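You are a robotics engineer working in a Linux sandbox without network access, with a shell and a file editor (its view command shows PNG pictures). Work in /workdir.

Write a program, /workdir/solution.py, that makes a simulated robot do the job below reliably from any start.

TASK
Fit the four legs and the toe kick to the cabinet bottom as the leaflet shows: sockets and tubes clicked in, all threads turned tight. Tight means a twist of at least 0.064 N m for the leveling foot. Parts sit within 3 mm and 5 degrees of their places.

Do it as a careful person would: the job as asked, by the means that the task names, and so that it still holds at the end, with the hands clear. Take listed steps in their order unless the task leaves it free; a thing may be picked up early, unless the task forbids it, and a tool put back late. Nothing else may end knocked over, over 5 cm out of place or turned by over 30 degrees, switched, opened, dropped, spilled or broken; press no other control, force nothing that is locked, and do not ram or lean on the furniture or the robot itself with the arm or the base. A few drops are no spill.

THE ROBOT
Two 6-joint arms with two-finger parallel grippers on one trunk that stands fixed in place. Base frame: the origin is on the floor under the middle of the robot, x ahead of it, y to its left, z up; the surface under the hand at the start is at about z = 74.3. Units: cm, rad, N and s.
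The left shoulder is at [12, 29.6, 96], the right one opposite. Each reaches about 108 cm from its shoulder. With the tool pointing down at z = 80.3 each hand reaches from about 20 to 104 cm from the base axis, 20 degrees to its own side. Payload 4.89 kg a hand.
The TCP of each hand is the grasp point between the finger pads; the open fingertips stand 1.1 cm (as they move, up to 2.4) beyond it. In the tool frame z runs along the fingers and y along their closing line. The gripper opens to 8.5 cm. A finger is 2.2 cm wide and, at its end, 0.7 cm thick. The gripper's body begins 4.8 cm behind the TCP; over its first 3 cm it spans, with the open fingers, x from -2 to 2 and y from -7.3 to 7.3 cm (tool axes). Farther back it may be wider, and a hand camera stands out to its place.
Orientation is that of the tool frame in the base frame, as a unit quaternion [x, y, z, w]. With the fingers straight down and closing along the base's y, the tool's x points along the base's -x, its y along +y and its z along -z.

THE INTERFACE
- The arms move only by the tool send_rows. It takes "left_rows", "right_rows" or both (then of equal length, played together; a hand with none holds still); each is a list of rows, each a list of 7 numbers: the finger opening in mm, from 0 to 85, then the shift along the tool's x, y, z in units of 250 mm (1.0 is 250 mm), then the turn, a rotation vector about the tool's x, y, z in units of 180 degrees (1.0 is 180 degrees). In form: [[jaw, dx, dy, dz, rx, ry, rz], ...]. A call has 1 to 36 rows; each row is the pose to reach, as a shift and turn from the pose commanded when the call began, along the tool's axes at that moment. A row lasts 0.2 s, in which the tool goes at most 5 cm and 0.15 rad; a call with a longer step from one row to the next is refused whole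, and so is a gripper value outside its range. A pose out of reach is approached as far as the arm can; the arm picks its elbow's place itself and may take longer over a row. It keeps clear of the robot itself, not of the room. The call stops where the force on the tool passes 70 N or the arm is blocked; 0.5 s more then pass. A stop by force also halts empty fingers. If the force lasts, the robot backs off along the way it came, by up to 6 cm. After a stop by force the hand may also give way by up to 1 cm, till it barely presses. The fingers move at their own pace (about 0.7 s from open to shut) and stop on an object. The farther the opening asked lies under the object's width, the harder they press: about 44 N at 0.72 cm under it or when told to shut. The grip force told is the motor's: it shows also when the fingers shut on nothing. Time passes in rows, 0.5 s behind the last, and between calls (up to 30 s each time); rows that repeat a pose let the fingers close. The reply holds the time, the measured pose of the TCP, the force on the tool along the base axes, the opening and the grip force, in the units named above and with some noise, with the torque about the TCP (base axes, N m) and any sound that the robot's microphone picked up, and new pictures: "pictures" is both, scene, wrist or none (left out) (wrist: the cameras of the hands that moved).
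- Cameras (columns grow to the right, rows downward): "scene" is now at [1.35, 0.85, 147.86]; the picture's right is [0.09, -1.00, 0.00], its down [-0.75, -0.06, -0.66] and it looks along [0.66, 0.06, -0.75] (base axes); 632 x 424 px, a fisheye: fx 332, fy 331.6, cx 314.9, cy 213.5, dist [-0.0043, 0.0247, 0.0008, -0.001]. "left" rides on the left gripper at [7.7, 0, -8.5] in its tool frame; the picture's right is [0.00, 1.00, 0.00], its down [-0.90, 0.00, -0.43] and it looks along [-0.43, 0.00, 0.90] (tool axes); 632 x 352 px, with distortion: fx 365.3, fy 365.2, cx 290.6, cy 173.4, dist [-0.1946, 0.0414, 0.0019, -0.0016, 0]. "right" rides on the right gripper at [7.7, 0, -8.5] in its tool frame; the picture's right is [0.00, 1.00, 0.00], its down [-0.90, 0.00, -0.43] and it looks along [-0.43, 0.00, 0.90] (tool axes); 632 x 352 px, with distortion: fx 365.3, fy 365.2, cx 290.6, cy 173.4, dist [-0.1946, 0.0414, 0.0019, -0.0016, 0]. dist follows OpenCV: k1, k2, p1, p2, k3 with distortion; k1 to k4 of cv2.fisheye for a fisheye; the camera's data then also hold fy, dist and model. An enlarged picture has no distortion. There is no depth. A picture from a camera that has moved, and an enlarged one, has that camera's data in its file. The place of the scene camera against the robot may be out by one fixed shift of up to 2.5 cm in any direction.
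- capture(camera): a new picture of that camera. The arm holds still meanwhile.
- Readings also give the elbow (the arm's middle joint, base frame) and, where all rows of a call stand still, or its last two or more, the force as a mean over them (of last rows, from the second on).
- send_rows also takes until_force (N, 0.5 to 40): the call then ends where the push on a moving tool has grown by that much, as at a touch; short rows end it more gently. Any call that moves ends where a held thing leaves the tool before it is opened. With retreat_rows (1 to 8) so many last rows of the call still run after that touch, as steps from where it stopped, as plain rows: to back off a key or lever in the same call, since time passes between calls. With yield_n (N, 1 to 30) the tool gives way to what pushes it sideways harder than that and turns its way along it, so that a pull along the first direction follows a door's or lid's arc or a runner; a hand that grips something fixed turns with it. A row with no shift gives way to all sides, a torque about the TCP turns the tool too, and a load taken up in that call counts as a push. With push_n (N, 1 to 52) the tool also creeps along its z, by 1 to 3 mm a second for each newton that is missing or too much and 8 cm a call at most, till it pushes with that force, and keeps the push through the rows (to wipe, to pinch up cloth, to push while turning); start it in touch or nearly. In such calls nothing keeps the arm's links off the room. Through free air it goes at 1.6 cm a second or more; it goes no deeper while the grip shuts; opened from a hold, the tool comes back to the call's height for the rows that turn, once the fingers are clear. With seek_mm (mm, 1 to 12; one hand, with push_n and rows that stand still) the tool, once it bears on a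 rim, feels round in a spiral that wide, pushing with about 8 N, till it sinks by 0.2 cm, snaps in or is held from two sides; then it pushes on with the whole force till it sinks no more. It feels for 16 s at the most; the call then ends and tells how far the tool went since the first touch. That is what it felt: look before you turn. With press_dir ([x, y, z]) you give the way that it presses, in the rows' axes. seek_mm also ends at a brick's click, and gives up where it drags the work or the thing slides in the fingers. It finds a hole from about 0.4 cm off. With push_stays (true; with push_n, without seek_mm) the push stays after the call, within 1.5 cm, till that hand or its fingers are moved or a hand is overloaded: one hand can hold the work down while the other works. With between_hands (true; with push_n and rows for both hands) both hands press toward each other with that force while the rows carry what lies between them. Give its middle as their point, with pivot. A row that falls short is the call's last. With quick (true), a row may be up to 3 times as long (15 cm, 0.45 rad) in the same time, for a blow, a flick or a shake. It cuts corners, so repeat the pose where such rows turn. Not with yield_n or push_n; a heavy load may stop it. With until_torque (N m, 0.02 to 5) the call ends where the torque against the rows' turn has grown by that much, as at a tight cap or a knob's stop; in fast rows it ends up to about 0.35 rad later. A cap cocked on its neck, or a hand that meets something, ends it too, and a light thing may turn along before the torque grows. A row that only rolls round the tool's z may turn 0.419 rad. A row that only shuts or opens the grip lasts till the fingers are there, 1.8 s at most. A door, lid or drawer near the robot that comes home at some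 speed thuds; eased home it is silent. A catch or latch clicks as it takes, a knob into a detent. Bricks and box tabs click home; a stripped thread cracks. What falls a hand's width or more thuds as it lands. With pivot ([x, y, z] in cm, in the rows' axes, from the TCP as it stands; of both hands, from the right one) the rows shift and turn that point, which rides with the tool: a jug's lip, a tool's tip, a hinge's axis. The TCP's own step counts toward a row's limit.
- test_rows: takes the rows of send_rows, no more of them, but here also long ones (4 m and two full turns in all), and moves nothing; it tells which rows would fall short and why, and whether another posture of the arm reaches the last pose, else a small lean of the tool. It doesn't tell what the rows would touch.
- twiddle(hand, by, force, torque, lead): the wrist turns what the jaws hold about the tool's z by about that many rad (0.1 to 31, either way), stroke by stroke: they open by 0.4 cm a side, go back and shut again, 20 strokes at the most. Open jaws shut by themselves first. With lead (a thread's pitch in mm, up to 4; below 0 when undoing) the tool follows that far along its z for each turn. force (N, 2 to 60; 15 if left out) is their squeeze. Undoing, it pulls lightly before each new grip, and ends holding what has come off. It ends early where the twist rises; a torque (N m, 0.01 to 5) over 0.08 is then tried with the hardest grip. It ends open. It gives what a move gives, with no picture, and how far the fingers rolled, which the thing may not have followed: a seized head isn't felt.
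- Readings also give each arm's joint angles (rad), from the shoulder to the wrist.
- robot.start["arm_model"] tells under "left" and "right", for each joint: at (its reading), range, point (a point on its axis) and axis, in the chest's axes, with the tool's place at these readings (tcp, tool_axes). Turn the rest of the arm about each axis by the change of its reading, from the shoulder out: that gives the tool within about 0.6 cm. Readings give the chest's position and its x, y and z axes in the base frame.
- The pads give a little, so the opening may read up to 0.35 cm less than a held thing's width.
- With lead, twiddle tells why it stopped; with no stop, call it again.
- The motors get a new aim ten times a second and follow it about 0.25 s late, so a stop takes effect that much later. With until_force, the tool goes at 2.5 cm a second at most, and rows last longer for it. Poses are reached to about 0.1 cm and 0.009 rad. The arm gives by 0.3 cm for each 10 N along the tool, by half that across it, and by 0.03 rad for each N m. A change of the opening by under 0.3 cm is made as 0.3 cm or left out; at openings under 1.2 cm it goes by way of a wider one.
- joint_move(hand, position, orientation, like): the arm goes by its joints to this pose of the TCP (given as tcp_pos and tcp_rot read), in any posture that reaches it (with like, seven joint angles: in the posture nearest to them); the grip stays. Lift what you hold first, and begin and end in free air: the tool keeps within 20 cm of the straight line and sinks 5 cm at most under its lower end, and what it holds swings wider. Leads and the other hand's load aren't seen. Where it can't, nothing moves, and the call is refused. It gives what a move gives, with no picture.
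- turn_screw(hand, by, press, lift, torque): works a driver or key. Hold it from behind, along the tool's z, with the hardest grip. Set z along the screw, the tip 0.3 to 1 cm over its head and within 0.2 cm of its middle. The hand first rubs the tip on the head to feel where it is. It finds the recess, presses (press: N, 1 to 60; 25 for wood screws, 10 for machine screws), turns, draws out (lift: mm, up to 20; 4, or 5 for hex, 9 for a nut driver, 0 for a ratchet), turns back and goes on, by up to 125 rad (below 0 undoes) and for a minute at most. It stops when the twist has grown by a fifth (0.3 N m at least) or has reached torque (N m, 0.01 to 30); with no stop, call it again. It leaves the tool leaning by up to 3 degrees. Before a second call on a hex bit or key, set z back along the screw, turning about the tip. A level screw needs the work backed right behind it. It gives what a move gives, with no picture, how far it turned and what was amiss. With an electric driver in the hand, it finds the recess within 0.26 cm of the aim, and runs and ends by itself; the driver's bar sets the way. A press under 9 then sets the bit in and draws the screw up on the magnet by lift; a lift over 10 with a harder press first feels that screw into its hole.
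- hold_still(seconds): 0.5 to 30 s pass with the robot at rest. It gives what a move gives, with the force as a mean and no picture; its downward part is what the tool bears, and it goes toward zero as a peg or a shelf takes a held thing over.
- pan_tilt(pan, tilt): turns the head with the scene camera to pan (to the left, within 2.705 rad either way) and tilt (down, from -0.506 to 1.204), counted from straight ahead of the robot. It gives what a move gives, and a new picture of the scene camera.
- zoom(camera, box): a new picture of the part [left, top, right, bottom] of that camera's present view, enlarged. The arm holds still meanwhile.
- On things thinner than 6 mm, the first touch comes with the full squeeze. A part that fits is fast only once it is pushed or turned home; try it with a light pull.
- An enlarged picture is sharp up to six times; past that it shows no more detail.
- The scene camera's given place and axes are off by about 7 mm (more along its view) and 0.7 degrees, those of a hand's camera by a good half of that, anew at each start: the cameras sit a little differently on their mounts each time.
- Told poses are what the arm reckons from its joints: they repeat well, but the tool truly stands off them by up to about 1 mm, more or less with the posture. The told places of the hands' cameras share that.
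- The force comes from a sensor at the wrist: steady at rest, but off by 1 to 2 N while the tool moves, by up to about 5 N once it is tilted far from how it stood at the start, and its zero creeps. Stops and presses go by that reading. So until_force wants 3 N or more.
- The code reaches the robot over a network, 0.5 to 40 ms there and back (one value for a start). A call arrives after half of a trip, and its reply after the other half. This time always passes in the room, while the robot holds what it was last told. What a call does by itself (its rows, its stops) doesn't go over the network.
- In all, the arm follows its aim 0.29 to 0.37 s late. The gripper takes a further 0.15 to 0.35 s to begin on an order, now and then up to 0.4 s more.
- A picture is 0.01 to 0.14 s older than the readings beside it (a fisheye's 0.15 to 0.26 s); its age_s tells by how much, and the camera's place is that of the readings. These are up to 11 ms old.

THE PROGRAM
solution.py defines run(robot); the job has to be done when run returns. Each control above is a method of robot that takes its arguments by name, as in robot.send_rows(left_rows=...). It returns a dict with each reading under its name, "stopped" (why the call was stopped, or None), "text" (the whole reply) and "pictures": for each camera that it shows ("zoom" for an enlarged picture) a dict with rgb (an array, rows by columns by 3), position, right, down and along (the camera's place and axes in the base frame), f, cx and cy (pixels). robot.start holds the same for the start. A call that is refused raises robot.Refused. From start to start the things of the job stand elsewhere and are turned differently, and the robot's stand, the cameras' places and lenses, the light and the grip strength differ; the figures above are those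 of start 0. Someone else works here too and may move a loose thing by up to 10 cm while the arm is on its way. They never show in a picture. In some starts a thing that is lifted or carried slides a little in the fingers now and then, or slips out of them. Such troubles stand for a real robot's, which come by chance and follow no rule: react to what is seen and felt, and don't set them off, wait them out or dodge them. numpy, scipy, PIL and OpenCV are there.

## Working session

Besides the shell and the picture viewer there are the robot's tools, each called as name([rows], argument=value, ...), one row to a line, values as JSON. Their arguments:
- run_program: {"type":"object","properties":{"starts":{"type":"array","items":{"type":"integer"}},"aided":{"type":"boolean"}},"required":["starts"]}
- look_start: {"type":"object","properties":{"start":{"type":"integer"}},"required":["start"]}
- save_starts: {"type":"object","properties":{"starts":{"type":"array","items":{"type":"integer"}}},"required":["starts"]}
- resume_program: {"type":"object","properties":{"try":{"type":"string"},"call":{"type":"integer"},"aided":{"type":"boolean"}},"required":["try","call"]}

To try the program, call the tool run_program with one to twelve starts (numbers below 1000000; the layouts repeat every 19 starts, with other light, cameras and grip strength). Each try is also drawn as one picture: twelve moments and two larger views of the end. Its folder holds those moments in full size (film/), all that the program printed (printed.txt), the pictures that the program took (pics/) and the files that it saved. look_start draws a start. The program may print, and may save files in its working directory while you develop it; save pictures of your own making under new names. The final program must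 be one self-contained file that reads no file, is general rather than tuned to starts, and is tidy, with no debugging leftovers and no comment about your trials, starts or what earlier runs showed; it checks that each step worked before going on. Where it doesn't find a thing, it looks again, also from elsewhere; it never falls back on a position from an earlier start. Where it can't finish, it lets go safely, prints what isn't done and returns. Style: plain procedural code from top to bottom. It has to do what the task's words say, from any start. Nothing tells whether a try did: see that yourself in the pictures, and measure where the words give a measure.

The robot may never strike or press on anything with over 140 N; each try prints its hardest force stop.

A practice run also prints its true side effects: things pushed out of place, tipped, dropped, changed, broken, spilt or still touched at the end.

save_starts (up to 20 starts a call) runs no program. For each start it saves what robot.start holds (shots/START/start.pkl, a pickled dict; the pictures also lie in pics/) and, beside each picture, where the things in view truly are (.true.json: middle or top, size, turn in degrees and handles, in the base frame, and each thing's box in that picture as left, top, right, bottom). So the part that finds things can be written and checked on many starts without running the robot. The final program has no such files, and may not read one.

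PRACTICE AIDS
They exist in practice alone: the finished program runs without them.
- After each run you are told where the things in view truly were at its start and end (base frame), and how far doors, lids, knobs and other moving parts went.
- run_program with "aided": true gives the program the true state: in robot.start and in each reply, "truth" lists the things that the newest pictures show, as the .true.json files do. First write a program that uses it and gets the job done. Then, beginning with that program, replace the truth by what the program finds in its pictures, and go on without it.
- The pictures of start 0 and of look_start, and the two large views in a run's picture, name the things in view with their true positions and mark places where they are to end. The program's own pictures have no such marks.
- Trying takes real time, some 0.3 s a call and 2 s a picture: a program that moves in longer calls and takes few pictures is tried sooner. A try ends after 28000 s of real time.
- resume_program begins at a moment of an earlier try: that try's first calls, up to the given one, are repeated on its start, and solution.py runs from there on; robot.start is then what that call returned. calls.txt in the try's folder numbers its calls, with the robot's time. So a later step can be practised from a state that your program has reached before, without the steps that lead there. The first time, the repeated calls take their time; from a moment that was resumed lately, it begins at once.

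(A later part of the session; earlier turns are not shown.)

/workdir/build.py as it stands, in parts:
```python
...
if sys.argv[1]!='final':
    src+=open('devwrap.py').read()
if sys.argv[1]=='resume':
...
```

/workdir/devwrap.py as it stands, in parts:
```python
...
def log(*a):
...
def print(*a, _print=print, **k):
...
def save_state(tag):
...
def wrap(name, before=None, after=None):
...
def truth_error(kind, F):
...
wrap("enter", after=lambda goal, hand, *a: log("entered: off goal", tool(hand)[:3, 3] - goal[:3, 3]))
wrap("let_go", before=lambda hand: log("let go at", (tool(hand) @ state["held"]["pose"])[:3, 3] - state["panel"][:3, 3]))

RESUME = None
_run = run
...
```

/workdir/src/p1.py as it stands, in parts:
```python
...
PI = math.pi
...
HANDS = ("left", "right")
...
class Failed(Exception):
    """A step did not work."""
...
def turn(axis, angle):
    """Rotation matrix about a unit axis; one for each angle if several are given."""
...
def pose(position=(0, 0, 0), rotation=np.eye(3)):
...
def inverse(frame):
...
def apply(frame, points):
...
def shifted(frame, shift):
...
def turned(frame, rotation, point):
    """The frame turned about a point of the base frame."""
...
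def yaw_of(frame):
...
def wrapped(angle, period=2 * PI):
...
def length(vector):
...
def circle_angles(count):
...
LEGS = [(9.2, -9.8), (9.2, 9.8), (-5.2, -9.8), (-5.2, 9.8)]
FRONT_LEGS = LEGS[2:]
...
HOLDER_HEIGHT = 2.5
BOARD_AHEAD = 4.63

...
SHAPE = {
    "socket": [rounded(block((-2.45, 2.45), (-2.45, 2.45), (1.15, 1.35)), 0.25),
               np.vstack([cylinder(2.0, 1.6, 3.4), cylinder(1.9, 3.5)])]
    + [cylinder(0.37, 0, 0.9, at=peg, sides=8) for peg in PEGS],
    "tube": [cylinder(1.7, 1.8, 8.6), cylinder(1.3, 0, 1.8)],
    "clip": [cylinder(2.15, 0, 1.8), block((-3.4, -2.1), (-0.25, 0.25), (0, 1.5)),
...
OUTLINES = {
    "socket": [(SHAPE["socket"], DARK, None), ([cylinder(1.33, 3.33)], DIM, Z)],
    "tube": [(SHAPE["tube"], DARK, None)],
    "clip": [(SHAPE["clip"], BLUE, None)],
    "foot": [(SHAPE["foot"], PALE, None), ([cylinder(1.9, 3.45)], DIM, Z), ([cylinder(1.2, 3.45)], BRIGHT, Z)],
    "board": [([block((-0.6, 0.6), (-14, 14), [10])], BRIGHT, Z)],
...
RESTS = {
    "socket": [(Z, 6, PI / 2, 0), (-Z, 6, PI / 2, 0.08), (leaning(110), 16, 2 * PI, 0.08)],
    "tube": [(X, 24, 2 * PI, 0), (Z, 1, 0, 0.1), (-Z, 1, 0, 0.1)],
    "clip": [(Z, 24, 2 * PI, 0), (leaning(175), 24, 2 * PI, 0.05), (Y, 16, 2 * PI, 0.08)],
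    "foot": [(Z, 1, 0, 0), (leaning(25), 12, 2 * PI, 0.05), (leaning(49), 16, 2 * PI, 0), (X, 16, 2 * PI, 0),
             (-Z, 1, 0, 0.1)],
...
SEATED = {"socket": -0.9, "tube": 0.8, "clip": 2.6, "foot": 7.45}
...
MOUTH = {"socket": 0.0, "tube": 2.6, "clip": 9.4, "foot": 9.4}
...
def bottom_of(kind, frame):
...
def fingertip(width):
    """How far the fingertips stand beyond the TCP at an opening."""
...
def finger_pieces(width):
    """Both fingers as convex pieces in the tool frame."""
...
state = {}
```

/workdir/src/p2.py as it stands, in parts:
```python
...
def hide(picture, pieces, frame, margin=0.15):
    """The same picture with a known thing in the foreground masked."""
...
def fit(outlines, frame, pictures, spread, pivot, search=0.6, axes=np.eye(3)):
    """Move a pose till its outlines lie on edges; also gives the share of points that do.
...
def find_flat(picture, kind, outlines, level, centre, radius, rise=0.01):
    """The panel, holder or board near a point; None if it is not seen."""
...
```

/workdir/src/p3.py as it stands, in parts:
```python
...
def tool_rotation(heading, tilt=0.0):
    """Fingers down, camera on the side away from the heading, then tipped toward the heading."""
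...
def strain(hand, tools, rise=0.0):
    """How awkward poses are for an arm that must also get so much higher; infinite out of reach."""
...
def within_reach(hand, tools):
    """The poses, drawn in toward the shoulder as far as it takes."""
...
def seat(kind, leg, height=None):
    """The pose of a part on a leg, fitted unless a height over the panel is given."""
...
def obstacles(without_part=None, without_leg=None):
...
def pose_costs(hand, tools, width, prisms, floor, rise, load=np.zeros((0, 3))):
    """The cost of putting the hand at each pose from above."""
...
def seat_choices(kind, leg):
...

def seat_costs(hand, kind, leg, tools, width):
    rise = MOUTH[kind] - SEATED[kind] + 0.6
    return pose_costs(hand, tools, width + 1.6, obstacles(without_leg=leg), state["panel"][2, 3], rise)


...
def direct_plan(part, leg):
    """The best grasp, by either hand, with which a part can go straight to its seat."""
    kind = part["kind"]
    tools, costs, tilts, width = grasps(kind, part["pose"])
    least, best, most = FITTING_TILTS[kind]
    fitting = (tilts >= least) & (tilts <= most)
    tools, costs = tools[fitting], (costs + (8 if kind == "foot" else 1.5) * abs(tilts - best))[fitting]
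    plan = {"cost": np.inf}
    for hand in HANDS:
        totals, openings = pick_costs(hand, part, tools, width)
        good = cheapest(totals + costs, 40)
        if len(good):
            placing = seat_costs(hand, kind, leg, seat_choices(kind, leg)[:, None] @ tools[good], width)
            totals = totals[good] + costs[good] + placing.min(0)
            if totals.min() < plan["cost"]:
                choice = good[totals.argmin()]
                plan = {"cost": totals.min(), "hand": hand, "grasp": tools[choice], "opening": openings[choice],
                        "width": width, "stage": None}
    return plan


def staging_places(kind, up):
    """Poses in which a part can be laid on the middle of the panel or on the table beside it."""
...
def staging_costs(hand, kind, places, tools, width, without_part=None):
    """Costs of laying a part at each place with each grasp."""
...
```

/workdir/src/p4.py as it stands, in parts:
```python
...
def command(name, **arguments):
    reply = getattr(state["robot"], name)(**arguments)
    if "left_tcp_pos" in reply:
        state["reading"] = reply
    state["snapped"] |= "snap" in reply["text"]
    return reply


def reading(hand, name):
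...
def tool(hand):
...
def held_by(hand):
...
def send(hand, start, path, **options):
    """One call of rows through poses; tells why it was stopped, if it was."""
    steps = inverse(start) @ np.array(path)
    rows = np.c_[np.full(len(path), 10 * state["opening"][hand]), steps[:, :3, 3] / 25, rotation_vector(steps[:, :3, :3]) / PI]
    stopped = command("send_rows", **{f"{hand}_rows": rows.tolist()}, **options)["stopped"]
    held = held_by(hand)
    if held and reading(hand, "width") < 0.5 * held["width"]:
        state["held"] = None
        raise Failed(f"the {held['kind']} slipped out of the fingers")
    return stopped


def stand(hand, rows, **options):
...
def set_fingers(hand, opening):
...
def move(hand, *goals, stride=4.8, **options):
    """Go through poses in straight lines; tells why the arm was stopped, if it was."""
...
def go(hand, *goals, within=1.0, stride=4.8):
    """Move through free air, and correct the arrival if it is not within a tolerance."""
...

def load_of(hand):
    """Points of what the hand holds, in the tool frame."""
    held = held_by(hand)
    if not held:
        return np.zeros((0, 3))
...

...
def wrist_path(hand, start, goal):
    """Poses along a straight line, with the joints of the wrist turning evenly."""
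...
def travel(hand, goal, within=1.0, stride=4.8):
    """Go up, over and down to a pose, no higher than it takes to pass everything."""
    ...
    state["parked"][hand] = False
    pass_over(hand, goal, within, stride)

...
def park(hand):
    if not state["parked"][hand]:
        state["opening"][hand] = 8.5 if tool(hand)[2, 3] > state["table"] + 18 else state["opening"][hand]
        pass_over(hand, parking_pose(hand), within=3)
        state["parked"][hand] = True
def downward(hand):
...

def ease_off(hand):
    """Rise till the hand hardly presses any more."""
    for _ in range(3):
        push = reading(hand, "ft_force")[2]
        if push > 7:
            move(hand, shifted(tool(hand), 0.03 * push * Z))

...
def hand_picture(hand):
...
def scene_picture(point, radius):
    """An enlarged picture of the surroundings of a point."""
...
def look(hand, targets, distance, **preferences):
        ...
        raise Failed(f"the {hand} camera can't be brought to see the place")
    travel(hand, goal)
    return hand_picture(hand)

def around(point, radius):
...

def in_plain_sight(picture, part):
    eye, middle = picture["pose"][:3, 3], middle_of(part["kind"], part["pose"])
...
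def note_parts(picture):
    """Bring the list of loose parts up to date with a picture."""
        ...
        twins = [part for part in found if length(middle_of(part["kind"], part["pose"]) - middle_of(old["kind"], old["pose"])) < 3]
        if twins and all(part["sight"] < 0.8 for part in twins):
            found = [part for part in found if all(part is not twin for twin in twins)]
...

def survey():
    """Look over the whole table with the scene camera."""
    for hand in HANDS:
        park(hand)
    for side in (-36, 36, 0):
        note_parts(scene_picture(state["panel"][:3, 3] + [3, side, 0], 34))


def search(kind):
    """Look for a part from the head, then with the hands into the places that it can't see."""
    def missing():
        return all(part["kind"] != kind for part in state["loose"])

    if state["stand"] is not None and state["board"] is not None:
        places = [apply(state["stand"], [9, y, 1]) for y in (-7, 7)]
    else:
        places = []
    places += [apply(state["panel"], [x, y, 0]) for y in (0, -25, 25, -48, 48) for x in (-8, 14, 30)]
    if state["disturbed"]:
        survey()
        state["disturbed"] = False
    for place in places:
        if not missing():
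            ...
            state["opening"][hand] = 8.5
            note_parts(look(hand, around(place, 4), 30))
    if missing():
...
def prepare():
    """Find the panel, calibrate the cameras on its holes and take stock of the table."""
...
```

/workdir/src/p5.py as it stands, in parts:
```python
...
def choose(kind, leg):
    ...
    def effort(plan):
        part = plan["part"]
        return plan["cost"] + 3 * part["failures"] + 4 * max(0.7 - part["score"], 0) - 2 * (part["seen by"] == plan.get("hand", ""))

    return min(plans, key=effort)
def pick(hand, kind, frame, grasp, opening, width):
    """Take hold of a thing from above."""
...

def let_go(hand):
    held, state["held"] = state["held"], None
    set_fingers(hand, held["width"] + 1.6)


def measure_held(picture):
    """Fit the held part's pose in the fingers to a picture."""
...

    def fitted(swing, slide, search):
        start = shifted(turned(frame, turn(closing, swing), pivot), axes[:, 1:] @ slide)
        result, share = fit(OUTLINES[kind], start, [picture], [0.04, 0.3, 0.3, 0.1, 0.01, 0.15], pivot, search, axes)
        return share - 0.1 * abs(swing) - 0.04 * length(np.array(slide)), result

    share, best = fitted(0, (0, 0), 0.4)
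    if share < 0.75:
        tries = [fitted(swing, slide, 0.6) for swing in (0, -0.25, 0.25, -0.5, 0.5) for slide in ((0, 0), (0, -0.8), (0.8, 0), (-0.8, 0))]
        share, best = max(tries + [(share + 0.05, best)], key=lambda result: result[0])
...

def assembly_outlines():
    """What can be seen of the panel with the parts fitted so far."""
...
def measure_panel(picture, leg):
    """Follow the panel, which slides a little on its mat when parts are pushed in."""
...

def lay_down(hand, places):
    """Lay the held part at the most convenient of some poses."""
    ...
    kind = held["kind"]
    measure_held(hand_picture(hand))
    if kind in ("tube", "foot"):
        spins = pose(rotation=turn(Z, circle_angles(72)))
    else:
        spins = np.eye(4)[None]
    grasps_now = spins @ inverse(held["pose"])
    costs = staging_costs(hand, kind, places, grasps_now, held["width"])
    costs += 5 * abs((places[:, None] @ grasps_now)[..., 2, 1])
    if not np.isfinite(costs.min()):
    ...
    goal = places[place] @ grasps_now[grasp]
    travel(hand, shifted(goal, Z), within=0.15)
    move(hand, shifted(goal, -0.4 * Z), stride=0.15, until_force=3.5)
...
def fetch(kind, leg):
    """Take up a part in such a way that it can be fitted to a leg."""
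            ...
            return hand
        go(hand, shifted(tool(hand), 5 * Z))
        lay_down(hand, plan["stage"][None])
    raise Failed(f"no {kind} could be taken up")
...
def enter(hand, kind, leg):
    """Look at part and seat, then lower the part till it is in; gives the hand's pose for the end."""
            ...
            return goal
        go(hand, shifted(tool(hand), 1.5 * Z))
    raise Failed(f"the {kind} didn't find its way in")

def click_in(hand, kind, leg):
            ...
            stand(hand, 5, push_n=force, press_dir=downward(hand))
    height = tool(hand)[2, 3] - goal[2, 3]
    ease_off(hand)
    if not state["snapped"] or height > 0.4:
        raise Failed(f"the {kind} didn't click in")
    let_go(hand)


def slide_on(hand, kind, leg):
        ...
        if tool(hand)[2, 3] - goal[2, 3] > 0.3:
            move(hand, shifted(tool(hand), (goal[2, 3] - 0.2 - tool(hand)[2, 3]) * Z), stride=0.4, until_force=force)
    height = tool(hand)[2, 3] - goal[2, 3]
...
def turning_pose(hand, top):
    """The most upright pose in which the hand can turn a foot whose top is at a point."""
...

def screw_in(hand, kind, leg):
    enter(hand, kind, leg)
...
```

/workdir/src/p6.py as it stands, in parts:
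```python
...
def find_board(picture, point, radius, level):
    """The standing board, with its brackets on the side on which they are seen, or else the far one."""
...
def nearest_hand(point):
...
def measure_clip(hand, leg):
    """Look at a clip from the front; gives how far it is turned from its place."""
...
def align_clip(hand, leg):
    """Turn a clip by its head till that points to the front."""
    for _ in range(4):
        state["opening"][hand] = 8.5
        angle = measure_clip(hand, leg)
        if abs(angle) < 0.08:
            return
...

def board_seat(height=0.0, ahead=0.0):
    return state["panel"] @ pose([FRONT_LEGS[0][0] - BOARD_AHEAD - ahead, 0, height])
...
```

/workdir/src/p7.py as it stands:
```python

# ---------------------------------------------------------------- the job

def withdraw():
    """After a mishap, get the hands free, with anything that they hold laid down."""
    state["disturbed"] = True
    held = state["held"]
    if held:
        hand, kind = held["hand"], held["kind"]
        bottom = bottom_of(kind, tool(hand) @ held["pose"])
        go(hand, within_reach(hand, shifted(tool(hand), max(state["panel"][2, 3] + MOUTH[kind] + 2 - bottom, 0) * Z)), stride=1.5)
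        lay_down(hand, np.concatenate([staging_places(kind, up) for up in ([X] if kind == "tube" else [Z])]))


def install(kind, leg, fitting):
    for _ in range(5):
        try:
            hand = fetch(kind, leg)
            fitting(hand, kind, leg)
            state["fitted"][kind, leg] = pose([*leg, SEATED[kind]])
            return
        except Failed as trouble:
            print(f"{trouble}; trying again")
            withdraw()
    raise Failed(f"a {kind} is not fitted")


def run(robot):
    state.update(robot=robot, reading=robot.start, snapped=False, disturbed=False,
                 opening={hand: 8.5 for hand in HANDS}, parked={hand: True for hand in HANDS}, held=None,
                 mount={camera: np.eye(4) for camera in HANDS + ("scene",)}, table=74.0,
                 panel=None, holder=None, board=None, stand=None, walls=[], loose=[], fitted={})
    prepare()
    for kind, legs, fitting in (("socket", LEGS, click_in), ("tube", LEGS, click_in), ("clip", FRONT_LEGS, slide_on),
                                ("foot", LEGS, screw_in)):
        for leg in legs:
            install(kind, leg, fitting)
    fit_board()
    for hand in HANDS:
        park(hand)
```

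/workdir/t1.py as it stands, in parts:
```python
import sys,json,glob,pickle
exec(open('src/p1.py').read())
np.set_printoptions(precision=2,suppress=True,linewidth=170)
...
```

View /workdir/tmp/a.png

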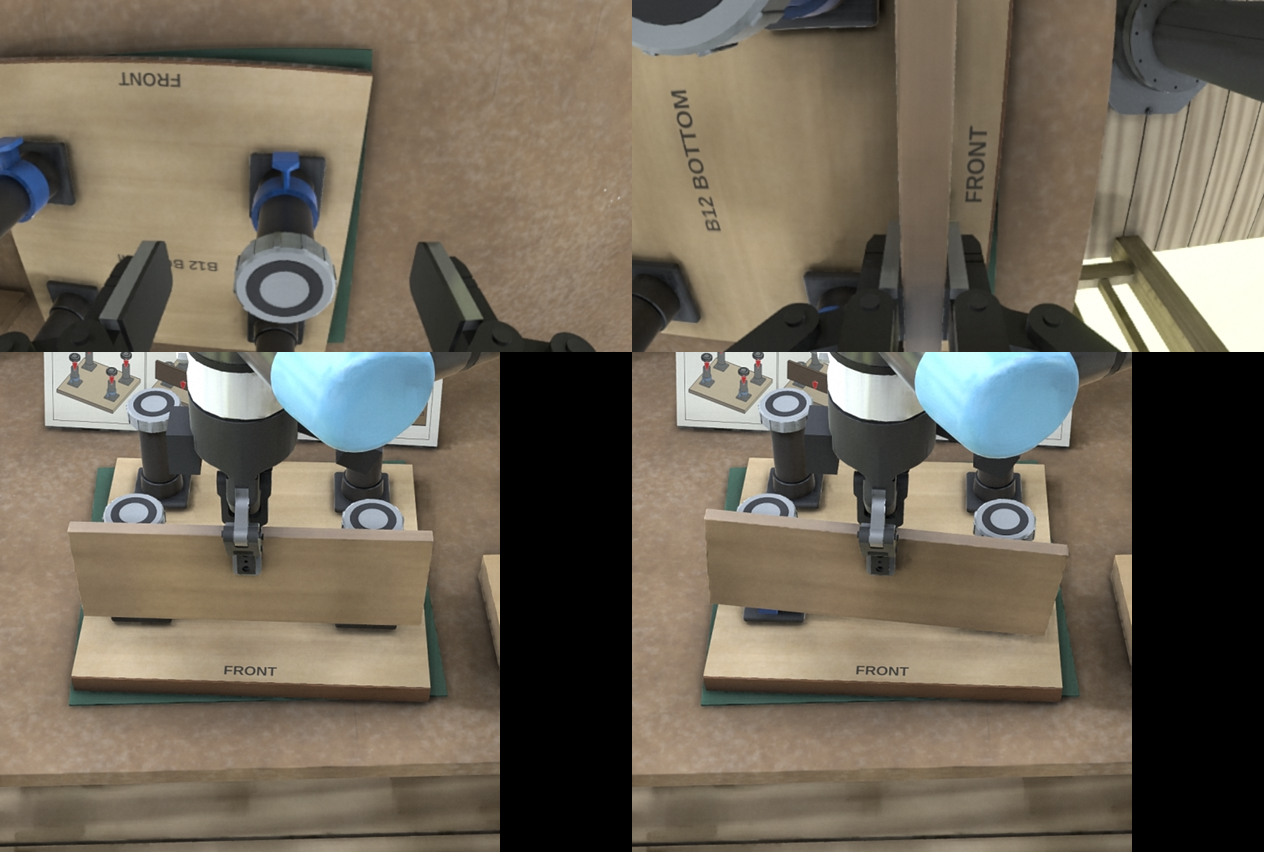

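```bash
cd /workdir && python3 - <<'EOF'
import re
def sub(f,a,b,n=1):
    s=open(f).read()
    assert s.count(a)>=1,(f,a)
    open(f,'w').write(s.replace(a,b) if n==0 else s.replace(a,b,n))

# ---- p3: a part is no obstacle to its own seating
sub('src/p3.py','''def seat_costs(hand, kind, leg, tools, width):
    rise = MOUTH[kind] - SEATED[kind] + 0.6
    return pose_costs(hand, tools, width + 1.6, obstacles(without_leg=leg), state["panel"][2, 3], rise)''',
'''def seat_costs(hand, kind, leg, tools, width, without_part=None):
    rise = MOUTH[kind] - SEATED[kind] + 0.6
    return pose_costs(hand, tools, width + 1.6, obstacles(without_part, leg), state["panel"][2, 3], rise)''')
sub('src/p3.py','seat_choices(kind, leg)[:, None] @ tools[good], width)','seat_choices(kind, leg)[:, None] @ tools[good], width, part)')

# ---- p4
sub('src/p4.py','''    reply = getattr(state["robot"], name)(**arguments)
''','''    try:
        reply = getattr(state["robot"], name)(**arguments)
    except state["robot"].Refused as refusal:
        raise Failed(f"{name} was refused: {refusal}") from None
''')
sub('src/p4.py','''    if held and reading(hand, "width") < 0.5 * held["width"]:
        state["held"] = None
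        raise Failed(f"the {held['kind']} slipped out of the fingers")
    return stopped
''','''    if held and reading(hand, "width") < 0.7 * held["width"]:
        command("hold_still", seconds=1.5)
        held["width"] = reading(hand, "width")
        state["held"] = held if held["width"] > 0.25 else None
        raise Failed(f"the {held['kind']} slipped from the grip")
    return stopped
''')
sub('src/p4.py','''def load_of(hand):''','''def lift(hand, height, **options):
    """Go straight up, or down if the height is negative; tells why the arm was stopped, if it was."""
    return move(hand, within_reach(hand, shifted(tool(hand), height * Z)), **options)


def load_of(hand):''')
sub('src/p4.py','''        state["opening"][hand] = 8.5 if tool(hand)[2, 3] > state["table"] + 18 else state["opening"][hand]
        pass_over''','''        pass_over''')
sub('src/p4.py','''            move(hand, shifted(tool(hand), 0.03 * push * Z))''','''            lift(hand, 0.03 * push)''')
sub('src/p4.py','''    travel(hand, goal)
    return hand_picture(hand)''','''    if not held_by(hand):
        state["opening"][hand] = 8.5
    travel(hand, goal)
    return hand_picture(hand)''')
sub('src/p4.py','''        if twins and all(''','''        for twin in twins:
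            twin["failures"] = old["failures"]
        if twins and all(''')
sub('src/p4.py','''    for hand in HANDS:
        park(hand)
    for side in (-36, 36, 0):
        note_parts(scene_picture(state["panel"][:3, 3] + [3, side, 0], 34))
''','''    for hand in HANDS:
        park(hand)
    pictures = [scene_picture(state["panel"][:3, 3] + [3, side, 0], 34) for side in (-36, 36, 0)]
    panel = find_flat(pictures[2], "panel", assembly_outlines(), state["panel"][2, 3], state["panel"][:3, 3], 13)
    if panel is not None and abs(wrapped(yaw_of(panel) - yaw_of(state["panel"]))) < PI / 2:
        state["panel"] = pose(panel[:3, 3], turn(Z, yaw_of(panel)))
    holder = board = None
    for picture, side in zip(pictures, (-30, 30)):
        place = state["panel"][:3, 3] + [0, side, 0]
        if holder is None:
            holder = find_flat(picture, "holder", OUTLINES["holder"], state["table"] + HOLDER_HEIGHT, place, 22)
        if board is None and not state["board taken"]:
            board = find_board(picture, place, 22, state["table"] + 0.5)
    if holder is not None:
        state["holder"] = holder
    if board is not None:
        state["board"] = state["stand"] = board
    for picture in pictures:
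        note_parts(picture)
''')
sub('src/p4.py','''    if state["disturbed"]:
        survey()
        state["disturbed"] = False
    for place in places:''','''    for place in places:''')
sub('src/p4.py','''            state["opening"][hand] = 8.5
            note_parts(look(hand, around(place, 4), 30))''','''            note_parts(look(hand, around(place, 4), 30))''')
sub('src/p4.py','''    if state["stand"] is not None and state["board"] is not None:
        places = [apply(state["stand"], [9, y, 1]) for y in (-7, 7)]
    else:
        places = []
''','''    places = [] if state["board"] is None else [apply(state["board"], [9, y, 1]) for y in (-7, 7)]
''')
s=open('src/p4.py').read()
i=s.index('''    for hand in HANDS:
        park(hand)
    for side in (-30, 30):''')
open('src/p4.py','w').write(s[:i]+'    survey()\n')

# ---- p5
s=open('src/p5.py').read()
i=s.index('def assembly_outlines():'); j=s.index('def lay_down(')
panel_part=s[i:j]
open('src/p5.py','w').write(s[:i]+s[j:])
sub('src/p4.py','def in_plain_sight(',panel_part+'def in_plain_sight(')
sub('src/p5.py','''        return plan["cost"] + 3 * part["failures"] + 4 * max(0.7 - part["score"], 0) - 2 * (part["seen by"] == plan.get("hand", ""))
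''','''        in_the_way = abs(apply(inverse(state["panel"]), part["pose"][:3, 3])).max() < 15
        doubt = 3 * part["failures"] + 4 * max(0.7 - part["score"], 0)
        return plan["cost"] + doubt - 2 * (part["seen by"] == plan.get("hand", "")) - 5 * in_the_way
''')
sub('src/p5.py','''def let_go(hand):
    held, state["held"] = state["held"], None
    set_fingers(hand, held["width"] + 1.6)
''','''def let_go(hand, rise=4):
    held, state["held"] = state["held"], None
    set_fingers(hand, held["width"] + 1.6)
    if rise:
        lift(hand, rise)
''')
sub('src/p5.py','''    def fitted(swing, slide, search):
        start = shifted(turned(frame, turn(closing, swing), pivot), axes[:, 1:] @ slide)
        result, share = fit(OUTLINES[kind], start, [picture], [0.04, 0.3, 0.3, 0.1, 0.01, 0.15], pivot, search, axes)
        return share - 0.1 * abs(swing) - 0.04 * length(np.array(slide)), result
''','''    swing_step, spin = (0.05, 1e-3) if kind == "board" else (0.25, 0.15)

    def fitted(swing, slide, search):
        start = shifted(turned(frame, turn(closing, swing * swing_step), pivot), axes[:, 1:] @ slide)
        result, share = fit(OUTLINES[kind], start, [picture], [0.04, 0.3, 0.3, 0.1, 0.01, spin], pivot, search, axes)
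        return share - 0.025 * abs(swing) - 0.04 * length(np.array(slide)), result
''')
sub('src/p5.py','for swing in (0, -0.25, 0.25, -0.5, 0.5) for slide','for swing in range(-2, 3) for slide')
sub('src/p5.py','''    measure_held(hand_picture(hand))
    if kind in ("tube", "foot"):
        spins = pose(rotation=turn(Z, circle_angles(72)))
    else:
        spins = np.eye(4)[None]
    grasps_now = spins @ inverse(held["pose"])
''','''    try:
        measure_held(hand_picture(hand))
        margin = 1.0
    except Failed:
        margin = 4.0
    spins = pose(rotation=turn(Z, circle_angles(72 if kind in ("tube", "foot") else 1)))
    grasps_now = spins @ inverse(held["pose"])
''')
sub('src/p5.py','''    travel(hand, shifted(goal, Z), within=0.15)''','''    travel(hand, shifted(goal, margin * Z), within=0.15)''')
sub('src/p5.py','''            state["opening"][hand] = 8.5
            like =''','''            like =''')
sub('src/p5.py','''        go(hand, shifted(tool(hand), 5 * Z))
        lay_down''','''        lift(hand, 5)
        lay_down''')
sub('src/p5.py','''        go(hand, shifted(tool(hand), 1.5 * Z))
''','''        lift(hand, 1.5)
''')
sub('src/p5.py','''    height = tool(hand)[2, 3] - goal[2, 3]
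    ease_off(hand)
    if not state["snapped"] or height > 0.4:
        raise Failed(f"the {kind} didn't click in")
    let_go(hand)
''','''    ease_off(hand)
    home = state["snapped"] or (tool(hand)[2, 3] - goal[2, 3] < 0.15 and lift(hand, 1, stride=0.1, until_force=5))
    if not home:
        raise Failed(f"the {kind} didn't click in")
    let_go(hand)
''')
sub('src/p5.py','''            move(hand, shifted(tool(hand), (goal[2, 3] - 0.2 - tool(hand)[2, 3]) * Z), stride=0.4, until_force=force)''',
'''            lift(hand, goal[2, 3] - 0.2 - tool(hand)[2, 3], stride=0.4, until_force=force)''')
s=open('src/p5.py').read()
i=s.index('def screw_in(')
s=s[:i]+'''def felt_height(hand, leg):
    """The height of a leg's top over the panel, by touch."""
    lift(hand, 3.5)
    set_fingers(hand, 2.6)
    tips = apply(tool(hand), fingertip(2.6) * Z)
    top = seat("foot", leg, MOUTH["foot"] - 0.3)[:3, 3]
    move(hand, shifted(tool(hand), (top - tips) * (X + Y)), shifted(tool(hand), top - tips), stride=0.2, until_force=4)
    height = apply(tool(hand), fingertip(2.6) * Z)[2] - state["panel"][2, 3]
    lift(hand, 3)
    return height


def screw_in(hand, kind, leg):
    """Start the foot in its thread, then turn it till it is tight and all the way down."""
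    enter(hand, kind, leg)
    start, foot = tool(hand), tool(hand) @ state["held"]["pose"]
    send(hand, start, [turned(start, turn(Z, -angle), foot[:3, 3]) for angle in np.arange(1, 8) * 0.14],
         push_n=4, press_dir=downward(hand))
    top = apply(tool(hand) @ state["held"]["pose"], FOOT_HEIGHT * Z)
    let_go(hand, rise=0)
    for attempt in range(3):
        state["fitted"][kind, leg] = pose([*leg, top[2] - FOOT_HEIGHT - state["panel"][2, 3]])
        goal = turning_pose(hand, top)
        go(hand, *wrist_path(hand, tool(hand), goal), goal, within=0.08, stride=1)
        if attempt:
            command("twiddle", hand=hand, by=-2, torque=0.2, lead=-4)
        tight = any("rose to the torque" in command("twiddle", hand=hand, by=25, torque=0.11, lead=4)["text"] for _ in range(3))
        state["opening"][hand] = reading(hand, "width")
        height = felt_height(hand, leg) - FOOT_HEIGHT
        if tight and abs(height - SEATED[kind]) < 0.3:
            return
        if height < SEATED[kind] - 0.8:
            del state["fitted"][kind, leg]
            raise Failed("the foot fell out of the tube")
        top = seat(kind, leg, height + FOOT_HEIGHT)[:3, 3]
        set_fingers(hand, 6.7)
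    raise Failed("the foot doesn't come tight")
'''
open('src/p5.py','w').write(s)
sub('src/p1.py','BOARD_AHEAD = 4.63','FOOT_HEIGHT = 3.45\nBOARD_AHEAD = 4.63')

# ---- p6
s=open('src/p6.py').read()
i=s.index('def board_seat(')
s=s[:i]+'''def board_seat(height=0.0, ahead=0.0, twist=0.0):
    return state["panel"] @ pose([FRONT_LEGS[0][0] - BOARD_AHEAD - ahead, 0, height], turn(Z, twist))


def take_board():
    if state["board"] is None:
        raise Failed("the toe kick is not to be found")
    top = apply(state["board"], 10 * Z)
    hand = nearest_hand(top)
    picture = look(hand, around(top, 0.3) + Z, 28, like=pose(top, tool_rotation(wrapped(yaw_of(state["board"]), PI))))
    board = find_board(picture, top, 12, state["board"][2, 3])
    if board is None:
        raise Failed("the toe kick is not where it was")
    options = pose(8.8 * Z, tool_rotation(np.array([-PI / 2, PI / 2])))
    grasp = options[(strain(hand, board @ options, 5) + strain(hand, board_seat() @ options, 5)).argmin()]
    state["board"] = board
    pick(hand, "board", board, grasp, 4, 1.2)
    state["board"], state["held"]["pose"] = None, inverse(grasp)
    lift(hand, 3, stride=1)


def board_offset():
    """How far the lowered board stands from its place, as the head sees it."""
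    picture, place = scene_picture(board_seat(5)[:3, 3], 22), board_seat()
    board, share = fit(OUTLINES["board"], place, [picture], [1, 1, 0.01, 0.03, 1e-3, 0.03], apply(place, 10 * Z), 0.9)
    measure_panel(hide(picture, SHAPE["board"], board, 0.3), (0, 0))
    if share < 0.35:
        raise Failed("the toe kick is not seen in its place")
    return apply(inverse(board_seat(10)), apply(board, 10 * Z))


def hang_board(hand):
    """Lower the board's brackets over the clips' heads, aiming a little differently each time."""
    held = state["held"]
    travel(hand, board_seat(5, 3) @ inverse(held["pose"]), stride=3)
    for ahead, twist in ((0.06, 0), (0.2, 0), (0.1, 0.012), (0.1, -0.012), (-0.1, 0), (0.35, 0)):
        measure_held(scene_picture(board_seat(10)[:3, 3], 22))
        go(hand, board_seat(4, ahead, twist) @ inverse(held["pose"]), within=0.05, stride=0.6)
        lift(hand, -4.5, stride=0.2, until_force=6)
        height = (tool(hand) @ held["pose"])[2, 3] - state["panel"][2, 3]
        if height < 0.45:
            forward, aside, _ = board_offset()
            if abs(forward) < 0.45:
                if abs(aside) > 0.15:
                    move(hand, shifted(tool(hand), 0.05 * Z - aside * state["panel"][:3, 1]), stride=0.1, until_force=8)
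                    lift(hand, -0.4, stride=0.1, until_force=6)
                return
        lift(hand, 5 - height, stride=0.3, until_force=10)
    raise Failed("the toe kick doesn't slide onto the clips")


def fit_board():
    carrier = state["held"]["hand"] if state["held"] else None
    for leg in FRONT_LEGS:
        align_clip("left" if carrier == "right" else "right", leg)
    if not carrier:
        take_board()
    hand = state["held"]["hand"]
    hang_board(hand)
    let_go(hand)
    state["board"] = board_seat()
    park(hand)
    if length(board_offset()) > 0.45:
        raise Failed("the toe kick didn't stay in its place")
'''
s=s.replace('''        state["opening"][hand] = 8.5
        angle = measure_clip(hand, leg)
        if abs(angle) < 0.08:''','''        angle = measure_clip(hand, leg)
        if abs(angle) < 0.07:''')
open('src/p6.py','w').write(s)
sub('src/p4.py','if board is None and not state["board taken"]:','if board is None and not (state["held"] and state["held"]["kind"] == "board"):')

open('src/p7.py','w').write('''

# ---------------------------------------------------------------- the job

def free_hands():
    """Draw the hands up and out of the way; a part that is stuck is left where it is."""
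    for hand in HANDS:
        if not state["parked"][hand]:
            held = held_by(hand)
            under_top = state["panel"][2, 3] + 12 - bottom_of(held["kind"], tool(hand) @ held["pose"]) if held else 4
            if lift(hand, max(under_top, 0.1), stride=0.5, until_force=15) and held:
                let_go(hand)
            park(hand)


def put_aside():
    """Lay the held part on a free spot, or stand the board back in its stand."""
    held = state["held"]
    hand, kind = held["hand"], held["kind"]
    if kind == "board":
        travel(hand, shifted(state["stand"], 3 * Z) @ inverse(held["pose"]), within=0.1, stride=3)
        lift(hand, -3.5, stride=0.2, until_force=6)
        state["board"] = state["stand"]
        let_go(hand)
    else:
        lay_down(hand, np.concatenate([staging_places(kind, up) for up, *_ in RESTS[kind][:1 if kind == "tube" else 3]]))


def persist(step, *arguments):
    """Do a step; after a mishap look at everything anew and try it again."""
    for attempt in range(6):
        try:
            if attempt:
                free_hands()
                survey()
            return step(*arguments)
        except Failed as trouble:
            print(f"Trouble: {trouble}")
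    raise Failed("a step failed six times")


def install(kind, leg, fitting):
    if (kind, leg) in state["fitted"]:
        raise Failed(f"a {kind} is on its leg but not home")
    if state["held"]:
        put_aside()
    fitting(fetch(kind, leg), kind, leg)
    state["fitted"][kind, leg] = pose([*leg, SEATED[kind]])


def finish():
    """Put down whatever is still held and clear the hands away."""
    for _ in range(3):
        try:
            if state["held"]:
                free_hands()
            if state["held"]:
                put_aside()
            free_hands()
            return
        except Failed as trouble:
            print(f"Trouble: {trouble}")
    if state["held"]:
        hand = state["held"]["hand"]
        lift(hand, state["table"] - tool(hand)[2, 3], stride=0.5, until_force=5)
        let_go(hand, rise=20)


def run(robot):
    state.update(robot=robot, reading=robot.start, snapped=False, held=None,
                 opening={hand: 8.5 for hand in HANDS}, parked={hand: True for hand in HANDS},
                 mount={camera: np.eye(4) for camera in HANDS + ("scene",)}, table=74.0,
                 panel=None, holder=None, board=None, stand=None, walls=[], loose=[], fitted={})
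    steps = [(kind, install, kind, leg, fitting) for kind, legs, fitting in (
        ("socket", LEGS, click_in), ("tube", LEGS, click_in), ("clip", FRONT_LEGS, slide_on), ("foot", LEGS, screw_in))
        for leg in legs] + [("toe kick", fit_board)]
    try:
        prepare()
        while steps:
            persist(*steps[0][1:])
            steps.pop(0)
        print("The legs and the toe kick are fitted.")
    except Failed as trouble:
        print(f"Giving up, since {trouble}. Not done: {', '.join(step[0] for step in steps)}.")
    finish()
''')
EOF
python3 build.py final && python3 t6.py; cat lib6.py
```

```text
start 3 8.2s holder [ -7.96 -27.54   0.4 ] board [  8.98 -32.55  -1.6 ]
    s0.77 s0.86 s0.88 s0.92 t0.72 t0.65 t0.70 t0.74 c0.92 c0.90 f1.10 f1.07 f0.91 f0.75 f0.58(e17.3 t90/0) f0.65(e11.2 t90/0)
start 4 6.1s holder [ -7.57 -27.6    0.4 ] board [  9.37 -32.51  -1.6 ]
    s0.89 s0.84 s0.97 s0.90 t0.73 t0.65 t0.80 t0.73 c0.90 c0.73 f0.90 f1.11 f1.08 f1.09
start 6 7.6s holder [ -7.64 -27.65   0.4 ] board [  9.26 -32.57  -1.6 ]
    s0.95 s0.96 s0.98 s0.85 t0.83 t0.74 t0.72 t0.69 c0.87 f1.06 f1.05 f1.01
start 7 9.2s holder [ -7.85 -27.6    0.41] board [  8.9  -32.58  -1.59]
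    s0.88 s0.91 s0.97 s0.90 t0.84(e0.7 t90/90) t0.85 t0.83 t0.62 c0.82 c0.91 f1.04 f1.02 f1.06 f0.90 f0.57(e27.0 t90/0)
start 9 10.8s holder [ -7.66 -27.47   0.4 ] board [  9.16 -32.42  -1.6 ]
    s0.93 s0.83 s0.89 s0.91 t0.75 t0.71 t0.69 t0.62 c0.93 c0.92 f1.05 f1.08 f1.10(e1.2 t0/0) f1.03
start 10 7.3s holder [ -7.21 -27.81   0.4 ] board [  9.77 -32.42  -1.61]
    s0.87 s0.94 s0.85 s0.93 t0.67 t0.64 t0.66 t0.67 c0.94 f1.06 f1.04 f1.05 f0.75
start 14 7.5s holder [ -7.48 -27.74   0.4 ] board [  9.53 -32.47  -1.6 ]
    s0.96 s0.90 s0.93 s0.92 t0.70 t0.63 t0.74 t0.66 c0.89 c0.93 f1.00 f0.99 f0.99
start 15 6.0s holder [ -7.36 -27.8    0.4 ] board [  9.7  -32.64  -1.6 ]
    s0.79 s0.91 s0.99 s0.89 t0.82 t0.82 t0.78 t0.74 c0.95 c0.91 f1.09 f1.07 f1.09 f1.06
exec(open('lib.py').read())
from v1 import L
CAL=pickle.load(open('tmp/CAL.pkl','rb'))
def pic(k,i,mount=np.eye(4)):
    l=L[k][i]; cam=list(l[1]['pictures'])[0]; p=make_picture(undist(l[1]['pictures'][cam]),cam if cam!='zoom' else 'scene',mount)
    if cam!='zoom': p=hide(p,finger_pieces(8.5),p['told']@inverse(CAMT),0.25)
    return p
def world(k):
    state.update(table=74.,panel=CAL[k,'P'],holder=None,board=None,stand=None,walls=[],loose=[],fitted={})
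    z=[pic(k,i,CAL[k,'scene']) for i in (2,3)]
    state['walls']=find_walls(z[0])+find_walls(z[1])
    P=state['panel'][:3,3]
    state['holder']=find_flat(z[1],'holder',OUTLINES['holder'],76.5,P+[0,-30,0],25)
    B=find_flat(z[1],'board',OUTLINES['board'],84.5,P+[0,-30,0],25)
    if B is not None and B[0,0]<0: B=B@pose(rotation=turn(Z,PI))
    state['board']=state['stand']=B
    state['loose']=find_parts(z[0])+find_parts(z[1])
    return z
```

```bash
cd /workdir && cat > ed.py <<'EOF'
def sub(f,a,b,n=1):
    f='src/'+f+'.py' if len(f)==2 else f
    s=open(f).read()
    assert s.count(a)>=1,(f,a)
    open(f,'w').write(s.replace(a,b) if n==0 else s.replace(a,b,n))
def func(f,name,new):
    f='src/'+f+'.py'; s=open(f).read(); i=s.index('def '+name+'(')
    import re
    m=re.search(r'\n\n\n(?=\S)',s[i:]); j=i+m.start()+1 if m else len(s)
    open(f,'w').write(s[:i]+new.strip('\n')+'\n'+s[j:] if new else s[:i]+s[j+2:])
EOF
python3 - <<'EOF'
from ed import *
func('p5','lay_down','''
def lay_down(hand, *choices):
    """Lay the held part at the most convenient pose of the first set of poses that has one."""
    held = state["held"]
    kind = held["kind"]
    try:
        measure_held(hand_picture(hand))
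        margin = 1.0
    except Failed:
        margin = 4.0
    spins = pose(rotation=turn(Z, circle_angles(72 if kind in ("tube", "foot") else 1)))
    grasps_now = spins @ inverse(held["pose"])
    for places in choices:
        costs = staging_costs(hand, kind, places, grasps_now, held["width"])
        costs += 5 * abs((places[:, None] @ grasps_now)[..., 2, 1])
        if np.isfinite(costs.min()):
            break
    else:
        raise Failed(f"there is no room to lay the {kind} down")
    place, grasp = np.unravel_index(costs.argmin(), costs.shape)
    goal = places[place] @ grasps_now[grasp]
    travel(hand, shifted(goal, margin * Z), within=0.15)
    lift(hand, -margin - 0.4, stride=0.15, until_force=3.5)
    frame = tool(hand) @ held["pose"]
    let_go(hand)
    state["loose"].append({"kind": kind, "pose": frame, "score": 1, "sight": 1, "seen by": None, "failures": 0})
''')
sub('p7','''        lay_down(hand, np.concatenate([staging_places(kind, up) for up, *_ in RESTS[kind][:1 if kind == "tube" else 3]]))''',
'''        lay_down(hand, staging_places(kind, RESTS[kind][0][0]), staging_places(kind, -held["pose"][2, :3]))''')
func('p5','felt_height','''
def felt_height(hand, leg):
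    """The height of a leg's top over the panel, by touch."""
    lift(hand, 3.5)
    set_fingers(hand, 2.6)
    start = tool(hand)
    way = seat("foot", leg, MOUTH["foot"] - 0.3)[:3, 3] - apply(start, fingertip(2.6) * Z)
    move(hand, shifted(start, way * (X + Y)), shifted(start, way), stride=0.2, until_force=4)
    height = apply(tool(hand), np.vstack(finger_pieces(2.6)))[:, 2].min() - state["panel"][2, 3]
    lift(hand, 3)
    return height
''')
sub('p6','''    carrier = state["held"]["hand"] if state["held"] else None
''','''    if state["board"] is not None and length(state["board"][:3, 3] - board_seat()[:3, 3]) < 5:
        take_board()
    carrier = state["held"]["hand"] if state["held"] else None
''')
sub('devwrap.py','before=lambda hand: log("let go at"','before=lambda hand, **k: log("let go at"')
sub('devwrap.py','RESUME = None','''wrap("felt_height", after=lambda r, *a: log("felt height %.2f" % r))
wrap("measure_clip", after=lambda r, *a: log("clip angle %.3f" % r, truth_error("clip", seat("clip", a[1]) @ pose(rotation=turn(Z, r)))))
wrap("board_offset", after=lambda r: log("board offset", r))
wrap("fit_board", before=lambda: (save_state("install"), log("======== board")))
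wrap("survey", after=lambda r: log("survey", truth_error("panel", state["panel"]), "".join(sorted(p["kind"][0] for p in state["loose"]))))

RESUME = None''')
EOF
python3 build.py dev
```

```text
(no output)
```

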